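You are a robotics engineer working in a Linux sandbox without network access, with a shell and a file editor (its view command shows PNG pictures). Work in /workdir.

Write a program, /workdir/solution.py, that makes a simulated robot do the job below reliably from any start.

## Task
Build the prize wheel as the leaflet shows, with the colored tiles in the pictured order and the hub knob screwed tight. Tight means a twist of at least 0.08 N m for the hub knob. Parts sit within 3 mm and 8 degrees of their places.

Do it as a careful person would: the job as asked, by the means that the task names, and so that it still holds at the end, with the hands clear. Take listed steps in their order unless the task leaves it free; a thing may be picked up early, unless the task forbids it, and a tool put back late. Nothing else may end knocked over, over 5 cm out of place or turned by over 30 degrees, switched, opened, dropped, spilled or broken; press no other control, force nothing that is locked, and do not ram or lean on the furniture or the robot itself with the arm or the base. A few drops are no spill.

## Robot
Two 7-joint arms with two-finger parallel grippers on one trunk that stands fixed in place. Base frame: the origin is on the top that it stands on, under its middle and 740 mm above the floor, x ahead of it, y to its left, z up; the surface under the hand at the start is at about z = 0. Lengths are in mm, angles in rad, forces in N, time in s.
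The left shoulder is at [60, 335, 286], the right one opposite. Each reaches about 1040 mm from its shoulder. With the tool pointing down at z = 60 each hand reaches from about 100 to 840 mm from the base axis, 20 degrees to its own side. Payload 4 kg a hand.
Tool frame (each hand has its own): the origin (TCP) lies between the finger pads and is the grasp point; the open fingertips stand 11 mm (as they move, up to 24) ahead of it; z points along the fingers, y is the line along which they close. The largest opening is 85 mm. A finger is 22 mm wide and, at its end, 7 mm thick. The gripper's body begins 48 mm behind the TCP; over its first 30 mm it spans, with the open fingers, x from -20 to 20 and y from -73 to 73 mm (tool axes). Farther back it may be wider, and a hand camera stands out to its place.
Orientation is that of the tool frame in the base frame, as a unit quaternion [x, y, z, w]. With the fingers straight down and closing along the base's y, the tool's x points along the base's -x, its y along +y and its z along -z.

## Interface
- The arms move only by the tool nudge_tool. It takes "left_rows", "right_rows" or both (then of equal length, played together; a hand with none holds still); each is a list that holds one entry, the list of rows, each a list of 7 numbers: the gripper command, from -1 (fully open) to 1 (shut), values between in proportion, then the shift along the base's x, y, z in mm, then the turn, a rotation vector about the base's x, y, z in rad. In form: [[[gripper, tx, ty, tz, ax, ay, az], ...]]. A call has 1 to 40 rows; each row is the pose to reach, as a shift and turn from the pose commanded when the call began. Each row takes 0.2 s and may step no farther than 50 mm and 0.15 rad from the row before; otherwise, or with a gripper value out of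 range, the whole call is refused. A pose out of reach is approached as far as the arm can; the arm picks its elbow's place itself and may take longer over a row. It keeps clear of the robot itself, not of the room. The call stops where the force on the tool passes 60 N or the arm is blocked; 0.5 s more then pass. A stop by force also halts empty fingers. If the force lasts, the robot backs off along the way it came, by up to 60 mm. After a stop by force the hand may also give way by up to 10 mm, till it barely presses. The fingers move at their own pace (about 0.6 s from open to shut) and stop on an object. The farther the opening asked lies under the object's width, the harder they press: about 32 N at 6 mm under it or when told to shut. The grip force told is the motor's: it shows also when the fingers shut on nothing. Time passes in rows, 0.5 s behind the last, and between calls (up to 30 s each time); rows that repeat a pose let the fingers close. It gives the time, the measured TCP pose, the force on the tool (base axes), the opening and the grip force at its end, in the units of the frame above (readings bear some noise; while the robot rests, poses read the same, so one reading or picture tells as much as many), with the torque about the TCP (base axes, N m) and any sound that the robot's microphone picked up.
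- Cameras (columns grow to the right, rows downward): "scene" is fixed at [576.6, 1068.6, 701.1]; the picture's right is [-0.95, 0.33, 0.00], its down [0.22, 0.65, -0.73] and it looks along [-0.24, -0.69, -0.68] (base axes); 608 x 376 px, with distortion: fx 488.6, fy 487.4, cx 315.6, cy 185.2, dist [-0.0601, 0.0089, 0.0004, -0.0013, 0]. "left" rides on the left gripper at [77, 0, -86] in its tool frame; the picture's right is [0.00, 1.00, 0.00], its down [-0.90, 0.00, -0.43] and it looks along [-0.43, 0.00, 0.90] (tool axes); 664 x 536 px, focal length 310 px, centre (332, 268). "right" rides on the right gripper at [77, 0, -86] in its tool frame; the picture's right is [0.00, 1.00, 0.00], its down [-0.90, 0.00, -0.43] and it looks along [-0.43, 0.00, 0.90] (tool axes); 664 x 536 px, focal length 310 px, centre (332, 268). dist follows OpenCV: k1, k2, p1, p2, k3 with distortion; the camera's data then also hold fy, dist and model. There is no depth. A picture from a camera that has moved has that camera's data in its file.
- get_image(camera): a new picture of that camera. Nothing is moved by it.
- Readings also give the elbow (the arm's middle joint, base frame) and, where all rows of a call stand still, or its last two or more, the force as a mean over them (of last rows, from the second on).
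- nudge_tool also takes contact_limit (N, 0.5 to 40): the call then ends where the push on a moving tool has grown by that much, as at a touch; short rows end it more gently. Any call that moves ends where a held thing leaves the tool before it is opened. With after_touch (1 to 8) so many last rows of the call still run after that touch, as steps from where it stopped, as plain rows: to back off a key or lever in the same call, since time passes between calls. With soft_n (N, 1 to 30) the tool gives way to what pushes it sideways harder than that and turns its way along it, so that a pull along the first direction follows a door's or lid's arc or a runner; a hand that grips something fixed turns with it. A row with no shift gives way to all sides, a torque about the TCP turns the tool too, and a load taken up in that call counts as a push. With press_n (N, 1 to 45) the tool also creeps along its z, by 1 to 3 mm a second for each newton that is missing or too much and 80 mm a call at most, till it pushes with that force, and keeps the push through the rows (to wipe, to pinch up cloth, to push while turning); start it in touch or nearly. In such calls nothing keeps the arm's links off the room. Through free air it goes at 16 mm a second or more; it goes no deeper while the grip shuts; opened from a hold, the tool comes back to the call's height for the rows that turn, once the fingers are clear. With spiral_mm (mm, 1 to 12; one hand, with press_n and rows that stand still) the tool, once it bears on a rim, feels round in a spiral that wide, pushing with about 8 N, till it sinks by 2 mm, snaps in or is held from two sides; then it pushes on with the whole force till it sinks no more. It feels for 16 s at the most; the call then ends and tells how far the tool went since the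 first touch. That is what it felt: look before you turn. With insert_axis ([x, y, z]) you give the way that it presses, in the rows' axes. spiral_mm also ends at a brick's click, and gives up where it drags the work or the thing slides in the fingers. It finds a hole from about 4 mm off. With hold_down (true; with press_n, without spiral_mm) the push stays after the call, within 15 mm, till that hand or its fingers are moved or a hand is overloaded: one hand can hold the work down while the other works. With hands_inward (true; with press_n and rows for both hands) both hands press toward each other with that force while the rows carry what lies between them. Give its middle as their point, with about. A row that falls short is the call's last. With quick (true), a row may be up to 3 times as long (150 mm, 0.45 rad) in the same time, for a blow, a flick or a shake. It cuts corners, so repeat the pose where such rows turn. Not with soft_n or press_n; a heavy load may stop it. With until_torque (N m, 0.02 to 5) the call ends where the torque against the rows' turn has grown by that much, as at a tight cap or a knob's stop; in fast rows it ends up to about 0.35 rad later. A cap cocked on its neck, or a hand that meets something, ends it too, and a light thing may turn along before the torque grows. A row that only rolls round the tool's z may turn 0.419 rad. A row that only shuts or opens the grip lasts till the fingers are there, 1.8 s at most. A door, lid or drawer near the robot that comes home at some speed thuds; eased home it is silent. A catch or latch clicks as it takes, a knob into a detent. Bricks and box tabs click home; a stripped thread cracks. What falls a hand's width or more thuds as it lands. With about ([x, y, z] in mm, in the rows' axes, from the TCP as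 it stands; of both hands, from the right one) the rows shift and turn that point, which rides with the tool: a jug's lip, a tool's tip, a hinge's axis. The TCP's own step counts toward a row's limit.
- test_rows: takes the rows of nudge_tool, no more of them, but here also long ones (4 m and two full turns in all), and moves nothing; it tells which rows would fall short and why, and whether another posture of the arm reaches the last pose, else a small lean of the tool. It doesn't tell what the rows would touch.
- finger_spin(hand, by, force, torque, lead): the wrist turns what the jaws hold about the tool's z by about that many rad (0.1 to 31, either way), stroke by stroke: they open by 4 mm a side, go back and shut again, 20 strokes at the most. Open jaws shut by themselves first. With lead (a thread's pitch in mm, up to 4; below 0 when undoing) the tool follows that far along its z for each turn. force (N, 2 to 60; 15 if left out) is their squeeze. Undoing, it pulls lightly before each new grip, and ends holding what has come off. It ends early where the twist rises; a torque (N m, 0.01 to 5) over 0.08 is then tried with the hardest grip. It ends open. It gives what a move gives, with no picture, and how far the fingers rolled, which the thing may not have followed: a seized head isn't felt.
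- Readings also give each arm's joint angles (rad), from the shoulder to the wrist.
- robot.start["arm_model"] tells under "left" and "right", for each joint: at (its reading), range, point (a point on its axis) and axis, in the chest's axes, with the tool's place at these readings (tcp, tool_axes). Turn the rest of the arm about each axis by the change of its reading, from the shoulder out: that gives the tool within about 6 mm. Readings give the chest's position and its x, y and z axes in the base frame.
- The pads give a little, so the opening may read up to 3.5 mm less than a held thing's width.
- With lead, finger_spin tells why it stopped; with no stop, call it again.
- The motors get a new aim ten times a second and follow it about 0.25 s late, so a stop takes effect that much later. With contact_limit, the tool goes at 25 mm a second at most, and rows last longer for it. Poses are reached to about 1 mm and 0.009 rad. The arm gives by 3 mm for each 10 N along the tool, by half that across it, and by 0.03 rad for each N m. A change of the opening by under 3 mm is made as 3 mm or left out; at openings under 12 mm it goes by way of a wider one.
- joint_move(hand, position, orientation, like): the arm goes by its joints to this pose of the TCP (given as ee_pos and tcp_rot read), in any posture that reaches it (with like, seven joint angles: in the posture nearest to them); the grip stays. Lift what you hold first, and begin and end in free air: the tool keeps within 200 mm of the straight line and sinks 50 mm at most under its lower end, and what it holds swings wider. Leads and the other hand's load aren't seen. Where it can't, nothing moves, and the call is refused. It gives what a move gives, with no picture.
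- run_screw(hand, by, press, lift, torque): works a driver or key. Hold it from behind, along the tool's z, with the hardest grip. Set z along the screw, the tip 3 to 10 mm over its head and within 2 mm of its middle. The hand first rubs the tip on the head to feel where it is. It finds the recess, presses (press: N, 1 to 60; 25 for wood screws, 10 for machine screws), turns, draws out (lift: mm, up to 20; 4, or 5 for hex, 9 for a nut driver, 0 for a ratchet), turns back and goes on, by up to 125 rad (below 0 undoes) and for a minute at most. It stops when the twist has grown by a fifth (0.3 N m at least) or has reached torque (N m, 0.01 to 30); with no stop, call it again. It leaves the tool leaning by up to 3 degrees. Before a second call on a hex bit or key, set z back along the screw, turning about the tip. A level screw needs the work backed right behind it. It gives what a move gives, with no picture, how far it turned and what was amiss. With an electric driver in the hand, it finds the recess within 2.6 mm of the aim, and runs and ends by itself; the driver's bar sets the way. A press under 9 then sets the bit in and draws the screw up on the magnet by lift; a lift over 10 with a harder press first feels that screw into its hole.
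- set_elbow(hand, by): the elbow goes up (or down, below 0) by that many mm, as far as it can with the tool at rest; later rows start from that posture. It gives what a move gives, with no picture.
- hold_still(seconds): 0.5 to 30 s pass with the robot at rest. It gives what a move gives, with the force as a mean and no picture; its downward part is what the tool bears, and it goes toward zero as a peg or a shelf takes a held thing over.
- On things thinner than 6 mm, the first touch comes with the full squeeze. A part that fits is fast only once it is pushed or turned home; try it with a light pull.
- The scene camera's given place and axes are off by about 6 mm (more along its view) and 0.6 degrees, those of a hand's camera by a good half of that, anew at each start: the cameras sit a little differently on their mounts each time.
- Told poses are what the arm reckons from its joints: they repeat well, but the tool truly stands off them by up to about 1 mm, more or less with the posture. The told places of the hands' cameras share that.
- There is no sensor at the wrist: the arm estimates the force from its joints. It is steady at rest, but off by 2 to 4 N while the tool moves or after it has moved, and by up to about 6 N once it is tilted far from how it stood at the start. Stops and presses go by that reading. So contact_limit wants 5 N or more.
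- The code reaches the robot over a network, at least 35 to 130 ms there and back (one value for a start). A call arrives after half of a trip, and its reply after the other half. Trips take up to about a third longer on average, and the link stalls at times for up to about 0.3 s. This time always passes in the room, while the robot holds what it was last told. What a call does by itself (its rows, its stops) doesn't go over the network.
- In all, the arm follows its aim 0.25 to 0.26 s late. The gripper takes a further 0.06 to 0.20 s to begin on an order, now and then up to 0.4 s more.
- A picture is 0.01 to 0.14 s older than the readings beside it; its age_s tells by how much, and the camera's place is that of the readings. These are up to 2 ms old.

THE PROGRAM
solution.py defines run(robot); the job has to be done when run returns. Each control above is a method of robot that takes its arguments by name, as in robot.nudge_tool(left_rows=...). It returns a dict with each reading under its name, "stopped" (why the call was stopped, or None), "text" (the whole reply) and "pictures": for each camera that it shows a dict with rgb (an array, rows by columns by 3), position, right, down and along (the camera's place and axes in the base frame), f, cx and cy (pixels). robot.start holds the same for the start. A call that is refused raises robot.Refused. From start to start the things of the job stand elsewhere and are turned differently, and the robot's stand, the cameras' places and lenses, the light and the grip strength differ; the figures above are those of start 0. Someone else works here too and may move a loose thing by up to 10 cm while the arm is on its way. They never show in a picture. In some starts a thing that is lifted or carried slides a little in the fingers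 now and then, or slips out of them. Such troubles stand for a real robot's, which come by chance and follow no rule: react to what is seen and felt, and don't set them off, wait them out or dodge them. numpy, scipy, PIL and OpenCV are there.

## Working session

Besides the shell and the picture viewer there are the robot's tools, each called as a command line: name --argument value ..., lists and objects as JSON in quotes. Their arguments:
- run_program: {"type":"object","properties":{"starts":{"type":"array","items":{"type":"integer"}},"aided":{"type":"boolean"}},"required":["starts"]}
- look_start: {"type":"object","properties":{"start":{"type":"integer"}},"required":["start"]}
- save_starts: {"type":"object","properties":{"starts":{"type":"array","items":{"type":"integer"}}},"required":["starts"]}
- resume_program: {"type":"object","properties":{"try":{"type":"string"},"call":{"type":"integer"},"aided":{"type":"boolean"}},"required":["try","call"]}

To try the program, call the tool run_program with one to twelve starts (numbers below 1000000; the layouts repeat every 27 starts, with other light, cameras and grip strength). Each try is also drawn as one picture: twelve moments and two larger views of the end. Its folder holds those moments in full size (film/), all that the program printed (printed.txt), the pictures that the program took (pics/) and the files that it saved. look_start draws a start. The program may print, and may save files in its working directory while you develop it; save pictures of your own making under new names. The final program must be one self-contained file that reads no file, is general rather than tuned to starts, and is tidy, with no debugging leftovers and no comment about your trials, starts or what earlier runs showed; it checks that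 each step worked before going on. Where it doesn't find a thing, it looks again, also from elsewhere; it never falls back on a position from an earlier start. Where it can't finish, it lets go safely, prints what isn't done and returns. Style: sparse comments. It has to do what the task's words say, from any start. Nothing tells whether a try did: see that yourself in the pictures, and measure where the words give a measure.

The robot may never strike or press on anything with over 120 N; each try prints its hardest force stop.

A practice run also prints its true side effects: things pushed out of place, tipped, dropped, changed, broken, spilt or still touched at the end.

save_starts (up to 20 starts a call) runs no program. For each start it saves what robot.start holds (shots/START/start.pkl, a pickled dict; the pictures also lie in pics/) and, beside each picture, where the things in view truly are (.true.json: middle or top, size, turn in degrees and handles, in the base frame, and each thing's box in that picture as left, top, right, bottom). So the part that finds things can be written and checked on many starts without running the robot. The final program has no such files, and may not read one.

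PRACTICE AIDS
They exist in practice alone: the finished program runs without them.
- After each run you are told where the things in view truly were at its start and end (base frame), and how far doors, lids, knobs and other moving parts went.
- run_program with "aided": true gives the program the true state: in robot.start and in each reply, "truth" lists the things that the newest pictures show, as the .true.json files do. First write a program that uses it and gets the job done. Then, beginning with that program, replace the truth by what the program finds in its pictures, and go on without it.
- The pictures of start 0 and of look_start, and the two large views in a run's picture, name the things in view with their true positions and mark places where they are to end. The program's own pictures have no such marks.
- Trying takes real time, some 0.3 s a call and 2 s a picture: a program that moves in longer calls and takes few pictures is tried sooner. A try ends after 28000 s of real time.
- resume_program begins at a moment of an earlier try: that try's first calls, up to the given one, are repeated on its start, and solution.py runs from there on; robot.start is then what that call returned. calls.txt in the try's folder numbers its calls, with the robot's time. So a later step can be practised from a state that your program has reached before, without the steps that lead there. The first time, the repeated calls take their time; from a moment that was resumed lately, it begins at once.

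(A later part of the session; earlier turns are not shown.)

```bash
cd /workdir && sed -n 1,700p final_solution.py
```

```text
"""Builds the prize wheel: bearing, wheel, tiles, pegs, washer, knob, post, pointer."""
from contextlib import suppress
from dataclasses import dataclass, replace
from functools import cached_property, lru_cache, partial
from heapq import heapify, heappop, heappush
from itertools import product

import cv2
import numpy as np
from scipy.spatial.transform import Rotation as Rot

PI = np.pi
EX, EY, EZ = np.eye(3)


# ---------------------------------------------------------------- geometry

def rotm(v):
    return cv2.Rodrigues(np.asarray(v, float))[0]


def rotv(R):
    return Rot.from_matrix(R).as_rotvec()


def wrap(a, period=2 * PI):
    return (a + period / 2) % period - period / 2


def unit(v):
    return v / np.linalg.norm(v, axis=-1, keepdims=True)


def norm(v):
    return float(np.linalg.norm(v))


def heading(v):
    return float(np.arctan2(v[1], v[0]))


def polar(r, a, z=0.0):
    return np.array([r * np.cos(a), r * np.sin(a), z])


def swing(a, b):
    """The least rotation that takes the direction a to b."""
    axis = np.cross(a, b)
    if norm(axis) < 1e-9:
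        return np.eye(3) if a @ b > 0 else rotm(PI * unit(np.cross(a, [0.6, 0.8, 0.1])))
    return rotm(unit(axis) * np.arctan2(norm(axis), a @ b))


def frame(y):
    """Axes with that y, the x level and the z upward."""
    x = unit(np.cross(y, EZ))
    return np.c_[x, y, np.cross(x, y)]


class Pose:
    def __init__(self, p=(0, 0, 0), R=None):
        self.p = np.array(p, float)
        self.R = np.eye(3) if R is None else np.array(R, float)

    def __call__(self, X):
        return np.asarray(X, float) @ self.R.T + self.p

    def __mul__(self, other):
        return Pose(self(other.p), self.R @ other.R)

    def inv(self):
        return Pose(-self.R.T @ self.p, self.R.T)

    def shifted(self, d):
        return Pose(self.p + d, self.R)

    def raised(self, height):
        return self.shifted(EZ * height)

    def turned(self, R, about=None):
        about = self.p if about is None else about
        return Pose(about + R @ (self.p - about), R @ self.R)

    @property
    def yaw(self):
        return heading(self.R[:, 0])

    @property
    def axis(self):
        return self.R[:, 2]

    @property
    def tilt(self):
        return float(np.arccos(np.clip(self.R[2, 2], -1, 1)))

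    def levelled(self):
        return self.turned(swing(self.axis, EZ))


OVER = Pose(R=np.diag([1.0, -1, -1]))


def between(a, b, s):
    return Pose(a.p + s * (b.p - a.p), rotm(s * rotv(b.R @ a.R.T)) @ a.R)


def angle(a, b):
    return norm(rotv(a.R @ b.R.T))


def flat(x, y, z, yaw=0.0):
    return Pose((x, y, z), rotm(EZ * yaw))


# ---------------------------------------------------------------- shapes

class Shape:
    """A part as convex solids, and the edges by which it is found in a picture."""

    def __init__(self, step=1.5, brass=False, smooth=False):
        self.step, self.brass, self.smooth = step, brass, smooth
        self.solids, self.barrels = [], []
        self.points, self.tangents = np.zeros((0, 3)), np.zeros((0, 3))
        self.weights, self.shades = np.zeros(0), np.zeros(0)

    def add(self, points, tangents, weight, shade=0):
        """An edge; its shade is 1 where it is known to be lighter on its right, and -1 on its left."""
        if weight:
            self.shades = np.r_[self.shades, np.full(len(points), shade)]
            self.points = np.r_[self.points, points]
            self.tangents = np.r_[self.tangents, np.broadcast_to(tangents, points.shape)]
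            self.weights = np.r_[self.weights, np.full(len(points), weight)]
        return self

    def line(self, a, b, weight=1.0):
        a, b = np.array(a, float), np.array(b, float)
        n = max(1, round(norm(b - a) / self.step))
        return self.add(a + (b - a) * ((np.arange(n) + 0.5) / n)[:, None], unit(b - a), weight)

    def loop(self, corners, z, weight=1.0):
        for a, b in zip(corners, np.roll(corners, -1, 0)):
            self.line([*a, z], [*b, z], weight)
        return self

    def ring(self, r, z, at=(0, 0), weight=1.0, shade=0):
        a = np.linspace(0, 2 * PI, max(16, round(2 * PI * r / self.step)), endpoint=False)
        c, s = np.cos(a), np.sin(a)
        return self.add(np.c_[at[0] + r * c, at[1] + r * s, 0 * a + z], np.c_[-s, c, 0 * a], weight, shade)

    def solid(self, corners, z0, z1, taper=1.0):
        low = np.c_[corners, np.full(len(corners), z0)]
        high = np.c_[taper * low[:, :2], np.full(len(corners), z1)]
        normals = unit(np.cross(np.roll(low, -1, 0) - low, high - low))
        self.solids.append((np.r_[normals, [EZ, -EZ]], np.r_[(normals * low).sum(1), z1, -z0], np.r_[low, high]))
        return self

    def prism(self, corners, z0, z1, top=1.0, bottom=1.0, sides=1.0):
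        for c in corners:
            self.line([*c, z0], [*c, z1], sides)
        return self.solid(corners, z0, z1).loop(corners, z1, top).loop(corners, z0, bottom)

    def cylinder(self, r, z0, z1, at=(0, 0), top=1.0, bottom=1.0, sides=1.0):
        if sides:
            self.barrels.append((np.array([*at, 0.0]), r, r, z0, z1, sides))
        return self.solid(polygon(r, 24) + at, z0, z1).ring(r, z1, at, top).ring(r, z0, at, bottom)

    def lathe(self, *profile):
        """A turned body through these radii and heights."""
        for (r0, z0), (r1, z1) in zip(profile, profile[1:]):
            self.barrels.append((np.zeros(3), r0, r1, z0, z1, 1.0))
            self.solid(polygon(r0, 24), z0, z1, r1 / r0).ring(r0, z0)
        return self.ring(*profile[-1])

    def hides(self, points, eye):
        """Which of the points a solid hides from the eye (both in the shape's frame)."""
        hidden = np.zeros(len(points), bool)
        rays = eye - points
        for normals, offsets, _ in self.solids:
            room = offsets - 0.08 - points @ normals.T
            rate = rays @ normals.T
            t = room / np.where(np.abs(rate) < 1e-9, 1e-9, rate)
            hidden |= np.where(rate < 0, t, 0).max(1) < np.where(rate >= 0, t, 1).min(1)
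        return hidden

    def edges(self, eye):
        P, T, W = [self.points], [self.tangents], [self.weights]
        for at, r0, r1, z0, z1, weight in self.barrels:
            d, r = (eye - at)[:2], r0 + (r1 - r0) * (eye[2] - z0) / (z1 - z0)
            if norm(d) > 1.3 * abs(r):
                n = max(2, round((z1 - z0) / self.step))
                for a in heading(d) + np.arccos(r / norm(d)) * np.array([-1, 1]):
                    low, high = at + polar(r0, a, z0), at + polar(r1, a, z1)
                    P.append(low + np.outer((np.arange(n) + 0.5) / n, high - low))
                    T.append(np.tile(unit(high - low), (n, 1)))
                    W.append(np.full(n, weight))
        P, T, W = np.concatenate(P), np.concatenate(T), np.concatenate(W)
        shades = np.pad(self.shades, (0, len(W) - len(self.shades)))
        seen = ~self.hides(P, eye)
        return P[seen], T[seen], W[seen], shades[seen]

    @cached_property
    def patch(self):
        """The hulls of what shows the part's own colour."""
        return [hull for _, _, hull in self.solids]

    @cached_property
    def cloud(self):
        return np.concatenate([self.points[::2], *(hull for _, _, hull in self.solids)])

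    @cached_property
    def radius(self):
        return float(np.linalg.norm(self.cloud, axis=1).max())

    @cached_property
    def middle(self):
        return (self.cloud.min(0) + self.cloud.max(0)) / 2

    @cached_property
    def extent(self):
        return float(np.linalg.norm(self.cloud - self.middle, axis=1).max())

    @cached_property
    def girth(self):
        return float(np.linalg.norm((self.cloud - self.middle)[:, :2], axis=1).max())

    def grounded(self, pose):
        return pose.raised(-pose(self.cloud)[:, 2].min())

    def distance(self, points):
        """About how far the nearest of the points is from the solids; below 0 inside them."""
        return min((points @ normals.T - offsets).max(1).min() for normals, offsets, _ in self.solids)


def polygon(r, n):
    a = np.arange(n) * 2 * PI / n
    return r * np.c_[np.cos(a), np.sin(a)]


def box(x0, x1, y0, y1):
    return np.array([(x0, y0), (x1, y0), (x1, y1), (x0, y1)], float)


def clearance(shape, pose, others, most=12.0):
    """The room between a shape and the table or the other shapes."""
    points = pose(shape.cloud)
    room = min(most, points[:, 2].min())
    for other, at in others:
        near = points[np.linalg.norm(points - at.p, axis=1) < other.radius + 3 * most]
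        if len(near) and room > -3:
            room = min(room, other.distance(at.inv()(near)), shape.distance((pose.inv() * at)(other.cloud)))
    return float(room)

# ---------------------------------------------------------------- the kit

# The leaflet's view from above, counter-clockwise from the pointer.
TILE_ORDER = ("pink", "blue", "yellow", "purple", "green", "orange")

FOOT_TOP, SHOULDER, AXLE_TOP, POST_HOLE = 18.0, 57.5, 73.0, 126.0
POCKET_FLOOR, RIM_TOP, SOCKET_TOP, HUB_TOP = 5.0, 10.0, 17.0, 32.0
TILE_CIRCLE, SOCKET_CIRCLE, RIM = 59.5, 92.5, 100.0
PEG_SLOTS = [(x, 0) for x in range(-100, 101, 40)]
STUDS = [(80, 42), (30, 42), (-30, 42)]


def foot_shape():
    s = Shape(2.5).cylinder(74.8, 0, 14, bottom=0.3, sides=0)
    s.prism(box(70, 143.8, -17.9, 17.9), 0, FOOT_TOP, bottom=0.3)
    s.step = 1.2
    s.loop(box(-4.4, 4.4, -4.4, 4.4) + (POST_HOLE, 0), FOOT_TOP)
    s.cylinder(3.9, FOOT_TOP, SHOULDER, top=0, bottom=0, sides=0.5)
    return s.cylinder(3, SHOULDER, AXLE_TOP, bottom=0, top=0.5)


def wheel_shape():
    s = Shape(3).solid(polygon(RIM, 24), 0, RIM_TOP).ring(RIM, RIM_TOP).ring(84.7, RIM_TOP, weight=0.5)
    s.step = 1.4
    s.cylinder(17, RIM_TOP, HUB_TOP, bottom=0, sides=0.5).ring(4.25, HUB_TOP)
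    for at in polygon(SOCKET_CIRCLE, 6):
        s.cylinder(6.75, RIM_TOP, SOCKET_TOP, at, bottom=0, sides=0).ring(3.2, SOCKET_TOP, at)
    return s


def tile_shape():
    a = np.radians(np.linspace(-28.7, 28.7, 9))
    outline = np.r_[[(35.1, -17.8)], 83.8 * np.c_[np.cos(a), np.sin(a)], [(35.1, 17.8)]]
    return Shape(1.5).prism(outline - (TILE_CIRCLE, 0), -6.5, 6.5, sides=0)


def post_shape():
    s = Shape(1.2).prism(box(-6.8, 6.8, -6.8, 6.8), -28, 28)
    tenon = box(-4, 4, -4, 4)
    return s.prism(tenon, 28, 39.4, bottom=0).prism(tenon, -39.4, -28, top=0)


def pointer_shape():
    s = Shape(1).prism([(-46, -0.6), (-12, -11.8), (11.8, -11.8), (11.8, 11.8), (-12, 11.8), (-46, 0.6)], -5.9, 5.9)
    return s.loop(box(-4.35, 4.35, -4.35, 4.35), 5.9).loop(box(-4.35, 4.35, -4.35, 4.35), -5.9)


def bearing_shape():
    """Its side mirrors the surroundings, so it is known by the light and dark rings on its faces."""
    s = Shape(0.9).cylinder(10.9, -3.5, 3.5, top=0.7, bottom=0.1, sides=0.1)
    for side in (-1, 1):
        for r, weight, shade in ((9.3, 1, 1), (6.0, 1, -1), (4.2, 0.3, 1)):
            s.ring(r, 3.5 * side, weight=weight, shade=shade * side)
    s.patch = Shape().solid(polygon(10.9, 24), 2.5, 3.5).patch
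    return s


def long_rack_shape():
    s = Shape(3).prism(box(-135, 135, -25, 65), 0, 8, bottom=0.3, sides=0)
    s.step = 1.2
    for at in PEG_SLOTS:
        s.cylinder(7.2, 8, 20, at, top=0.3, bottom=0, sides=0).ring(4.7, 44.7, at)
    for at in STUDS:
        s.solid(polygon(6, 8) + at, 8, 15).solid(polygon(2.7, 8) + at, 15, 25)
    return s


FOOT, WHEEL, TILE, POST, POINTER = foot_shape(), wheel_shape(), tile_shape(), post_shape(), pointer_shape()
BEARING = bearing_shape()
WASHER = Shape(0.9).cylinder(13, -2, 2).ring(4.4, 2, shade=1).ring(4.4, -2, shade=-1)
WASHER_FACE = Shape(0.9).solid(polygon(13, 24), -2, 2).ring(13, 2, shade=-1)  # on the hub, its side doesn't show
PEG = Shape(0.8, brass=True).cylinder(2.9, -19, 10.2, top=0).cylinder(4.7, 10.2, 17.7)
KNOB = Shape(1, smooth=True).lathe((8.9, -13), (8.9, -0.3), (15, 2.6), (14.8, 11.3), (13.8, 12.8))
LONG_RACK = long_rack_shape()
SHORT_RACK = Shape(2).prism(box(-75, 75, -22, 22), 0, 16, bottom=0.5)
ARM_BASE = Shape(10).cylinder(58, -290, 70)


def tip_reach(gap):
    """How far the fingertips stand ahead of the TCP."""
    return float(np.sqrt(57.15 ** 2 - (gap / 2 - 6) ** 2) - 32.85)


def pads_shape(gap):
    s, tip = Shape(1), tip_reach(gap)
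    for side in (-1, 1):
        inner, outer = side * gap / 2, side * (gap / 2 + 6.6)
        s.solid(box(-11, 11, *sorted((inner, outer))), tip - 37.3, tip)
        for x, y in ((11, inner), (11, outer), (-11, inner)):
            s.line((x, y, tip - 36), (x, y, tip - 6))
        s.line((-6, inner, tip), (6, inner, tip)).line((-10, inner, tip - 37.3), (10, inner, tip - 37.3))
        s.line((11, inner, tip - 37.3), (11, outer, tip - 37.3))
    return s


@lru_cache(None)
def hand_shape(gap, margin=0.0, whole=True):
    """The fingers as the camera sees them, or the whole hand with the room it needs."""
    s, tip, end = Shape(2), tip_reach(gap), 11 if whole else 8
    for side in (-1, 1):
        def span(a, b):
            return sorted((side * (gap / 2 + a), side * (gap / 2 + b)))
        s.prism(box(-11 - margin, 11 + margin, *span(-margin, 6.6 + margin)), tip - 38, tip - 3.5 + margin, 0, 0)
        s.prism(box(-end - margin, end + margin, *span(-margin, 6.6 + margin)), tip - 3.5, tip + margin, 1, 0, 0)
        s.prism(box(-9, 9, *span(6, 14)), tip - 38, tip - 7, 0, 0)
        s.solid(box(-15, 15, *span(1, 22)), tip - 48, tip - 36)
        s.solid(box(-21, 21, *sorted((side * (gap / 2 - 3), side * min(gap / 2 + 42, 76)))), -90, tip - 44)
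    s.step = 10
    s.prism(box(-38, 38, -45, 45), -130, -58, 1, 0)
    if whole:
        s.prism(box(30, 102, -25, 25), -120, -70, 1, 0).prism(polygon(50, 8), -340, -130, 0, 0)
    return s

# ---------------------------------------------------------------- pictures

def sample(image, uv):
    uv = uv.astype(np.float32)
    return cv2.remap(image, uv[..., 0], uv[..., 1], cv2.INTER_LINEAR, borderMode=cv2.BORDER_CONSTANT)


def told_camera(picture):
    axes = np.array([picture["right"], picture["down"], picture["along"]], float).T
    return Pose(picture["position"], Rot.from_matrix(axes).as_matrix())


# Log(R/G), log(B/G) and log(G), each less that of the table.
COLOURS = {
    "table": (0, 0, 0), "wood": (0.28, -0.19, 0), "brown": (0.42, -0.08, -0.9), "black": (0.11, 0.17, -0.9),
    "white": (0.12, 0.15, 0.3), "pink": (0.66, 0.39, -0.3), "red": (1.0, 0.15, -0.9), "orange": (0.68, -0.5, -0.2),
    "yellow": (0.28, -0.75, 0), "green": (-0.34, -0.37, -0.2), "teal": (-0.7, 0.13, -0.1),
    "dark teal": (-0.34, -0.03, -0.8), "blue": (-0.24, 0.64, -0.6), "purple": (0.46, 0.73, -0.9),
    "pale orange": (0.6, -0.22, -0.1)}
TOLD_MOUNT = Pose((77, 0, -85.7), np.array([(0, 1, 0), (-0.90272, 0, -0.43023), (-0.43023, 0, 0.90272)]).T)


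class Camera:
    def __init__(self, mount):
        self.mount = mount
        self.table, self.table_share = np.zeros(3), 0.0

    def classify(self, rgb):
        """The index in COLOURS of each pixel; the green table serves as the colour reference."""
        log = np.log(cv2.GaussianBlur(rgb.astype(np.float32), (0, 0), 0.8) + 4)
        tones = np.dstack([log[..., 0] - log[..., 1], log[..., 2] - log[..., 1], log[..., 1]])
        some = tones[::4, ::4].reshape(-1, 3)
        greens = some[(some[:, 0] + some[:, 1] < -0.08) & (some[:, 0] < 0.03) & (some[:, 2] > 4.1)]
        if len(greens):
            greens = greens[np.abs(greens - np.median(greens, 0))[:, :2].max(1) < 0.08]
        if len(greens) / len(some) > min(self.table_share, 0.15):
            self.table, self.table_share = np.median(greens, 0), len(greens) / len(some)
        weights = np.float32([1, 1, 0.15])
        known = np.float32(list(COLOURS.values())) * weights
        return (((tones - np.float32(self.table)) * weights) @ known.T - (known ** 2).sum(1) / 2).argmax(2)


class View:
    """A picture, with the pose of the tool that carried the camera; the scene camera has no fingers."""

    def __init__(self, picture, camera, tool, gap=None):
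        self.rgb, self.camera, self.tool, self.gap = picture["rgb"], camera, tool, gap
        self.f, self.centre = picture["f"], np.array([picture["cx"], picture["cy"]]) - 0.5
        self.size = np.array(self.rgb.shape[1::-1])
        if "dist" in picture:
            before, after = (np.array([[self.f, 0, self.centre[0]], [0, fy, self.centre[1]], [0, 0, 1]])
                             for fy in (picture["fy"], self.f))
            self.rgb = cv2.undistort(self.rgb, before, np.array(picture["dist"], float), None, after)
        self.lab = cv2.GaussianBlur(cv2.cvtColor(self.rgb.astype(np.float32) / 255, cv2.COLOR_RGB2Lab), (0, 0), 0.7)
        self.hand = Shape() if gap is None else hand_shape(round(max(gap, 0) * 2) / 2, 0.8, False)

    @property
    def cam(self):
        return self.tool * self.camera.mount

    @cached_property
    def labels(self):
        return self.camera.classify(self.rgb)

    @cached_property
    def blueness(self):
        red, green, blue = cv2.split(cv2.GaussianBlur(self.rgb.astype(np.float32), (0, 0), 0.7) + 12)
        return 30 * np.log(2 * blue / (red + green))

    @cached_property
    def unhidden(self):
        return 1 - self.silhouette(self.hand, self.tool, np.zeros(2), 1, self.size)

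    def ignore(self, shape, pose):
        mask = self.silhouette(shape, pose, np.zeros(2), 1, self.size)
        self.unhidden = self.unhidden & (1 - cv2.dilate(mask, np.ones((7, 7))))

    def coloured(self, colours):
        return np.isin(self.labels, [i for i, name in enumerate(COLOURS) if name in colours]).astype(np.uint8) & self.unhidden

    def shows(self, shape, pose, colours):
        """The number of pixels in the shape's outline that have one of the colours, and of all in it."""
        mask = self.silhouette(shape, pose, np.zeros(2), 1, self.size) & self.unhidden
        return np.array([np.count_nonzero(mask & self.coloured(colours)), np.count_nonzero(mask)])

    def silhouette(self, shape, pose, corner, scale, size):
        mask = np.zeros(tuple(size[::-1]), np.uint8)
        for hull in shape.patch:
            uv = np.clip((self.project(pose(hull)) - corner) * scale, -2e4, 2e4)
            cv2.fillConvexPoly(mask, cv2.convexHull(np.round(uv * 16).astype(np.int32)), 1, cv2.LINE_8, 4)
        return mask

    def project(self, X):
        cam = self.cam
        q = (X - cam.p) @ cam.R
        return q[..., :2] / np.maximum(q[..., 2:], 1) * self.f + self.centre

    def rays(self, uv):
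        xy = (np.asarray(uv, float) - self.centre) / self.f
        return unit(np.concatenate([xy, np.ones_like(xy[..., :1])], -1) @ self.cam.R.T)

    def on_level(self, uv, z):
        d, eye = self.rays(uv), self.cam.p
        return eye + d * (z - eye[2]) / np.minimum(d[..., 2:], -0.05)

    def sees(self, X, others=()):
        uv = self.project(X)
        seen = ((uv > 4) & (uv < self.size - 5)).all(1)
        for shape, pose in ((self.hand, self.tool), *others):
            back = pose.inv()
            seen[seen] = ~shape.hides(back(X[seen]), back(self.cam.p))
        return seen

    def depths(self, shape, pose, uv):
        """How many pixels inside the shape's outline the points lie."""
        corner = np.floor(uv.min((0, 1))) - 6
        mask = self.silhouette(shape, pose, corner, 2, (2 * (uv.max((0, 1)) - corner + 6)).astype(int))
        return sample(cv2.distanceTransform(mask, cv2.DIST_L2, 3), 2 * (uv - corner)) / 2

    def match(self, shape, pose, span, others=()):
        """Edge points of a part, the gradients of their picture offsets, these offsets and their weights."""
        cam = self.cam
        P, T, W, shades = shape.edges(pose.inv()(cam.p))
        seen = self.sees(pose(P), others)
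        X, T, W, shades = pose(P[seen]), T[seen] @ pose.R.T, W[seen], shades[seen]
        if not len(X):
            return X, X, W, W, W
        uv = self.project(X)
        along = unit(self.project(X + 0.05 * T) - uv + 1e-12)
        normal = np.c_[-along[:, 1], along[:, 0]]
        left, depth, right = self.depths(shape, pose, np.array([uv - 2 * normal, uv, uv + 2 * normal]))
        if shape.brass and pose.p[2] < 10:  # lying, it mirrors the table, but yellower
            image, shades, W = self.blueness, np.sign(left - right), W * (depth < 1.1)
        else:  # edges just inside the outline would be taken for it
            image, W = self.lab, W * ((shades != 0) | (depth < 1.1) | (depth > 3.8) & (not shape.smooth))
        offset, contrast = nearest_edges(image, uv, normal, shades, span)
        q = (X - cam.p) @ cam.R
        gradient = np.c_[normal, -(normal * q[:, :2]).sum(1) / q[:, 2]] * self.f / q[:, 2:] @ cam.R.T
        return tuple(a[W > 0] for a in (X, gradient, offset, W * np.clip((contrast - 0.8) / 3, 0, 1), W))


def colour_share(views, shape, pose, colours):
    hits, pixels = sum(view.shows(shape, pose, colours) for view in views)
    return hits / max(pixels, 60)


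def nearest_edges(image, uv, normal, shades, span):
    """Offset along each normal to the best edge in the image, and that edge's contrast."""
    t = np.arange(-span - 1, span + 1.01, 0.5)
    along = np.c_[-normal[:, 1], normal[:, 0]]
    profile = sum(sample(image, (uv + s * along)[:, None] + t[None, :, None] * normal[:, None]) for s in (-1, 0, 1)) / 3
    rise = np.atleast_3d(profile[:, 3:] - profile[:, :-3]) / 1.5
    slope = np.where(shades[:, None], np.maximum(rise[..., 0] * shades[:, None], 0), np.linalg.norm(rise, axis=2))
    t = t[1:-2] + 0.25
    mid = slope[:, 1:-1]
    peak = (mid >= slope[:, :-2]) & (mid > slope[:, 2:])
    score = np.where(peak, np.minimum(mid, 12) * np.exp(-0.5 * (t[1:-1] / (0.7 * span)) ** 2), 0)
    k, i = score.argmax(1) + 1, np.arange(len(uv))
    a, b, c = slope[i, k - 1], slope[i, k], slope[i, k + 1]
    offset = t[k] + 0.25 * (a - c) / np.minimum(a - 2 * b + c, -1e-6)
    found = score.max(1) > 0
    return np.where(found, offset, span), np.where(found, b, 0)


def robust_step(J, offset, weight, prior, pull, span):
    step = np.zeros(J.shape[1])
    for _ in range(5):
        w = weight / (1 + ((offset - J @ step) / (0.3 * span)) ** 2)
        step = np.linalg.solve(J.T @ (J * w[:, None]) + prior, J.T @ (w * offset) + prior @ pull)
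    return step


def agreement(residual, weight, full):
    return float((np.minimum(2 * weight, full) * (np.abs(residual) < 0.8)).sum() / full.sum())


WIDE, COARSE, FINE = (18, 13, 10, 7, 5, 3, 2, 1.5), (10, 7, 5, 3, 2, 1.5), (4, 3, 2, 1.5)
SIXTH, TURNS = np.radians(range(-30, 30, 2)), np.radians(sorted(range(-180, 180, 30), key=abs))


def best(poses):
    return max(poses, key=lambda pose: pose.support)


def fit(views, shape, pose, sigma, spans=FINE, others=(), axes=None, pivot=(0, 0, 0)):
    """Refines a pose on the edges in the views. sigma: how far the pivot may shift (mm) and turn (rad) along the axes.

    The result carries its support, the share of visible edges that were found, and their count.
    """
    axes = np.eye(3) if axes is None else axes
    anchor = pose
    prior = np.diag(1 / np.maximum(sigma, 1e-5) ** 2)
    support = count = 0
    for span in spans:
        X, G, offset, weight, full = (np.concatenate(a) for a in zip(*(v.match(shape, pose, span, others) for v in views)))
        count = len(X)
        if count < 12:
            support = 0
            break
        J = np.c_[G @ axes, np.cross(X - pose(pivot), G) @ axes]
        pull = np.r_[(anchor(pivot) - pose(pivot)) @ axes, rotv(anchor.R @ pose.R.T) @ axes]
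        step = robust_step(J, offset, weight, prior, pull, span)
        pose = pose.turned(rotm(axes @ step[3:]), pose(pivot)).shifted(axes @ step[:3])
        support = agreement(offset - J @ step, weight, full)
    pose = Pose(pose.p, pose.R)
    pose.support, pose.count = support, count
    return pose


def fit_mount(views, mount, pose):
    """Fits the hand camera's mount to the finger pads and to the wheel, which lies level in the views."""
    prior = np.diag(1 / np.array([5, 5, 5, 0.008, 0.008, 0.008, 20, 20, 2, 0.3]) ** 2)
    camera = views[0].camera
    camera.mount = mount
    pose = fit(views[-1:], WHEEL, pose, [5, 5, 0.1, 0, 0, 0.2], COARSE)
    for span in (*WIDE, 1.5):
        rows = []
        for v in views:
            hand = v.hand
            for shape, at, moves in ((pads_shape(v.gap), v.tool, 0), (WHEEL, pose, 1)):
                v.hand = hand if moves else Shape()
                X, G, offset, weight, full = v.match(shape, at, span)
                J = np.c_[-G @ v.tool.R, -np.cross(X - v.cam.p, G) @ v.tool.R, moves * G, moves * np.cross(X - at.p, G)[:, 2]]
                rows.append((J, offset, weight, full))
        J, offset, weight, full = (np.concatenate(a) for a in zip(*rows))
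        pull = np.r_[TOLD_MOUNT.p - camera.mount.p, rotv(TOLD_MOUNT.R @ camera.mount.R.T), 0, 0, 0, 0]
        step = robust_step(J, offset, weight, prior, pull, span)
        camera.mount = camera.mount.turned(rotm(step[3:6])).shifted(step[:3])
        pose = pose.turned(rotm(EZ * step[9])).shifted(step[6:9])
    mount, camera.mount = camera.mount, TOLD_MOUNT
    mount.support = agreement(offset - J @ step, weight, full)
    return mount


# ---------------------------------------------------------------- arms

CRUISE, OVERHEAD = 100.0, 320.0  # heights that clear the kit, and the leaflet too


class Trouble(Exception):
    """A step did not work out."""


class Buried(Trouble):
    """A part can't be seen or got at."""


def hand_down(p, yaw, lean=0.0):
    """The tool pointing down, its camera looking toward yaw; a positive lean raises the camera."""
    return Pose(p, rotm(EZ * yaw) @ np.diag([-1.0, 1, -1]) @ rotm(EY * lean))


class Kinematics:
    def __init__(self, start, hand):
        model = start["arm_model"][hand]
        chest = Pose(start["chest position"], Rot.from_matrix(np.array(start["chest axes"]).T).as_matrix())
        self.zero, self.limits = np.array(model["at"]), np.array(model["range"])
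        self.points, self.axes = chest(model["point"]), unit(np.array(model["axis"]) @ chest.R.T)
        self.tool = chest * Pose(model["tcp"], Rot.from_matrix(np.array(model["tool_axes"]).T).as_matrix())
        self.shoulder = np.r_[self.points[0, :2], self.points[1, 2]]
        self.upper = norm(self.points[3] - self.points[1])
        self.fore = norm(self.points[5] - self.points[3])
        self.hand = norm(self.tool.p - self.points[5])

    def forward(self, q):
        R, t, points, axes = np.eye(3), np.zeros(3), [], []
        for p, a, angle in zip(self.points, self.axes, q - self.zero):
            points.append(R @ p + t)
            axes.append(R @ a)
            S = rotm(a * angle)
            t, R = t + R @ (p - S @ p), R @ S
        return Pose(t, R) * self.tool, np.array(points), np.array(axes)

    def solve(self, pose, margin=0.08):
        """Joint angles for a pose with the elbow up, or None where that is out of reach."""
        wrist = pose.p - self.hand * pose.axis - self.shoulder
        c = (wrist @ wrist - self.upper ** 2 - self.fore ** 2) / (2 * self.upper * self.fore)
        if not np.cos(self.limits[3, 1]) < c < 0.93:
            return None
        bend = np.arccos(c)
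        lift = np.arccos(wrist[2] / norm(wrist)) - np.arctan2(self.fore * np.sin(bend), self.upper + self.fore * c)
        q = np.array([heading(wrist) * self.axes[0, 2], lift, 0, bend, 0, max(PI - lift - bend, 0.3), 0])
        at, _, axes = self.forward(q)
        q[6] = np.arctan2(np.cross(at.R[:, 0], pose.R[:, 0]) @ axes[6], at.R[:, 0] @ pose.R[:, 0])
        free = [0, 1, 3, 4, 5, 6]
        for _ in range(25):
            at, points, axes = self.forward(q)
            error = np.r_[(pose.p - at.p) / 300, rotv(pose.R @ at.R.T)]
            if np.abs(error).max() < 1e-3:
                q = wrap(q)
                room = np.minimum(q - self.limits[:, 0], self.limits[:, 1] - q) * [1, 1, 1, 3, 1, 1, 1]
                return q if room.min() > margin and q[5] > 0.15 else None
            J = np.c_[np.cross(axes, at.p - points) / 300, axes].T[:, free]
            step = np.linalg.solve(J.T @ J + 1e-4 * np.eye(6), J.T @ error)
            q[free] += step / max(1, np.abs(step).max() / 0.4)
        return None


class Arm:
    def __init__(self, robot, hand):
        self.robot, self.name, self.reading = robot, hand, robot.start
        self.kin, self.camera = Kinematics(robot.start, hand), Camera(TOLD_MOUNT)
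        self.aim, self.doubt = self.pose, 1.0
        self.opening = 85.0
        self.load, self.held, self.width = None, None, 0.0

    def read(self, what):
        return self.reading[f"{self.name}_{what}"]

    @property
    def pose(self):
        return Pose(self.read("ee_pos"), Rot.from_quat(self.read("tcp_rot")).as_matrix())

    @property
    def gap(self):
        return self.read("finger_gap")

    @property
    def joints(self):
        return np.array(self.read("joint angles"))

    def observe(self, pose, variance):
        """Blends a measured pose into the commanded one, from which the rows count."""
        if norm(pose.p - self.aim.p) > 2.5 or angle(pose, self.aim) > 0.025:
            self.doubt = 100.0
        gain = self.doubt / (self.doubt + variance)
        self.aim, self.doubt = between(self.aim, pose, gain), (1 - gain) * self.doubt + 0.004

    def view(self, picture):
        return View(picture, self.camera, told_camera(picture) * TOLD_MOUNT.inv(), self.gap)

    def look(self):
        view = self.view(self.robot.get_image(camera=self.name)["pictures"][self.name])
        self.observe(view.tool, 0.1)
        return view
```

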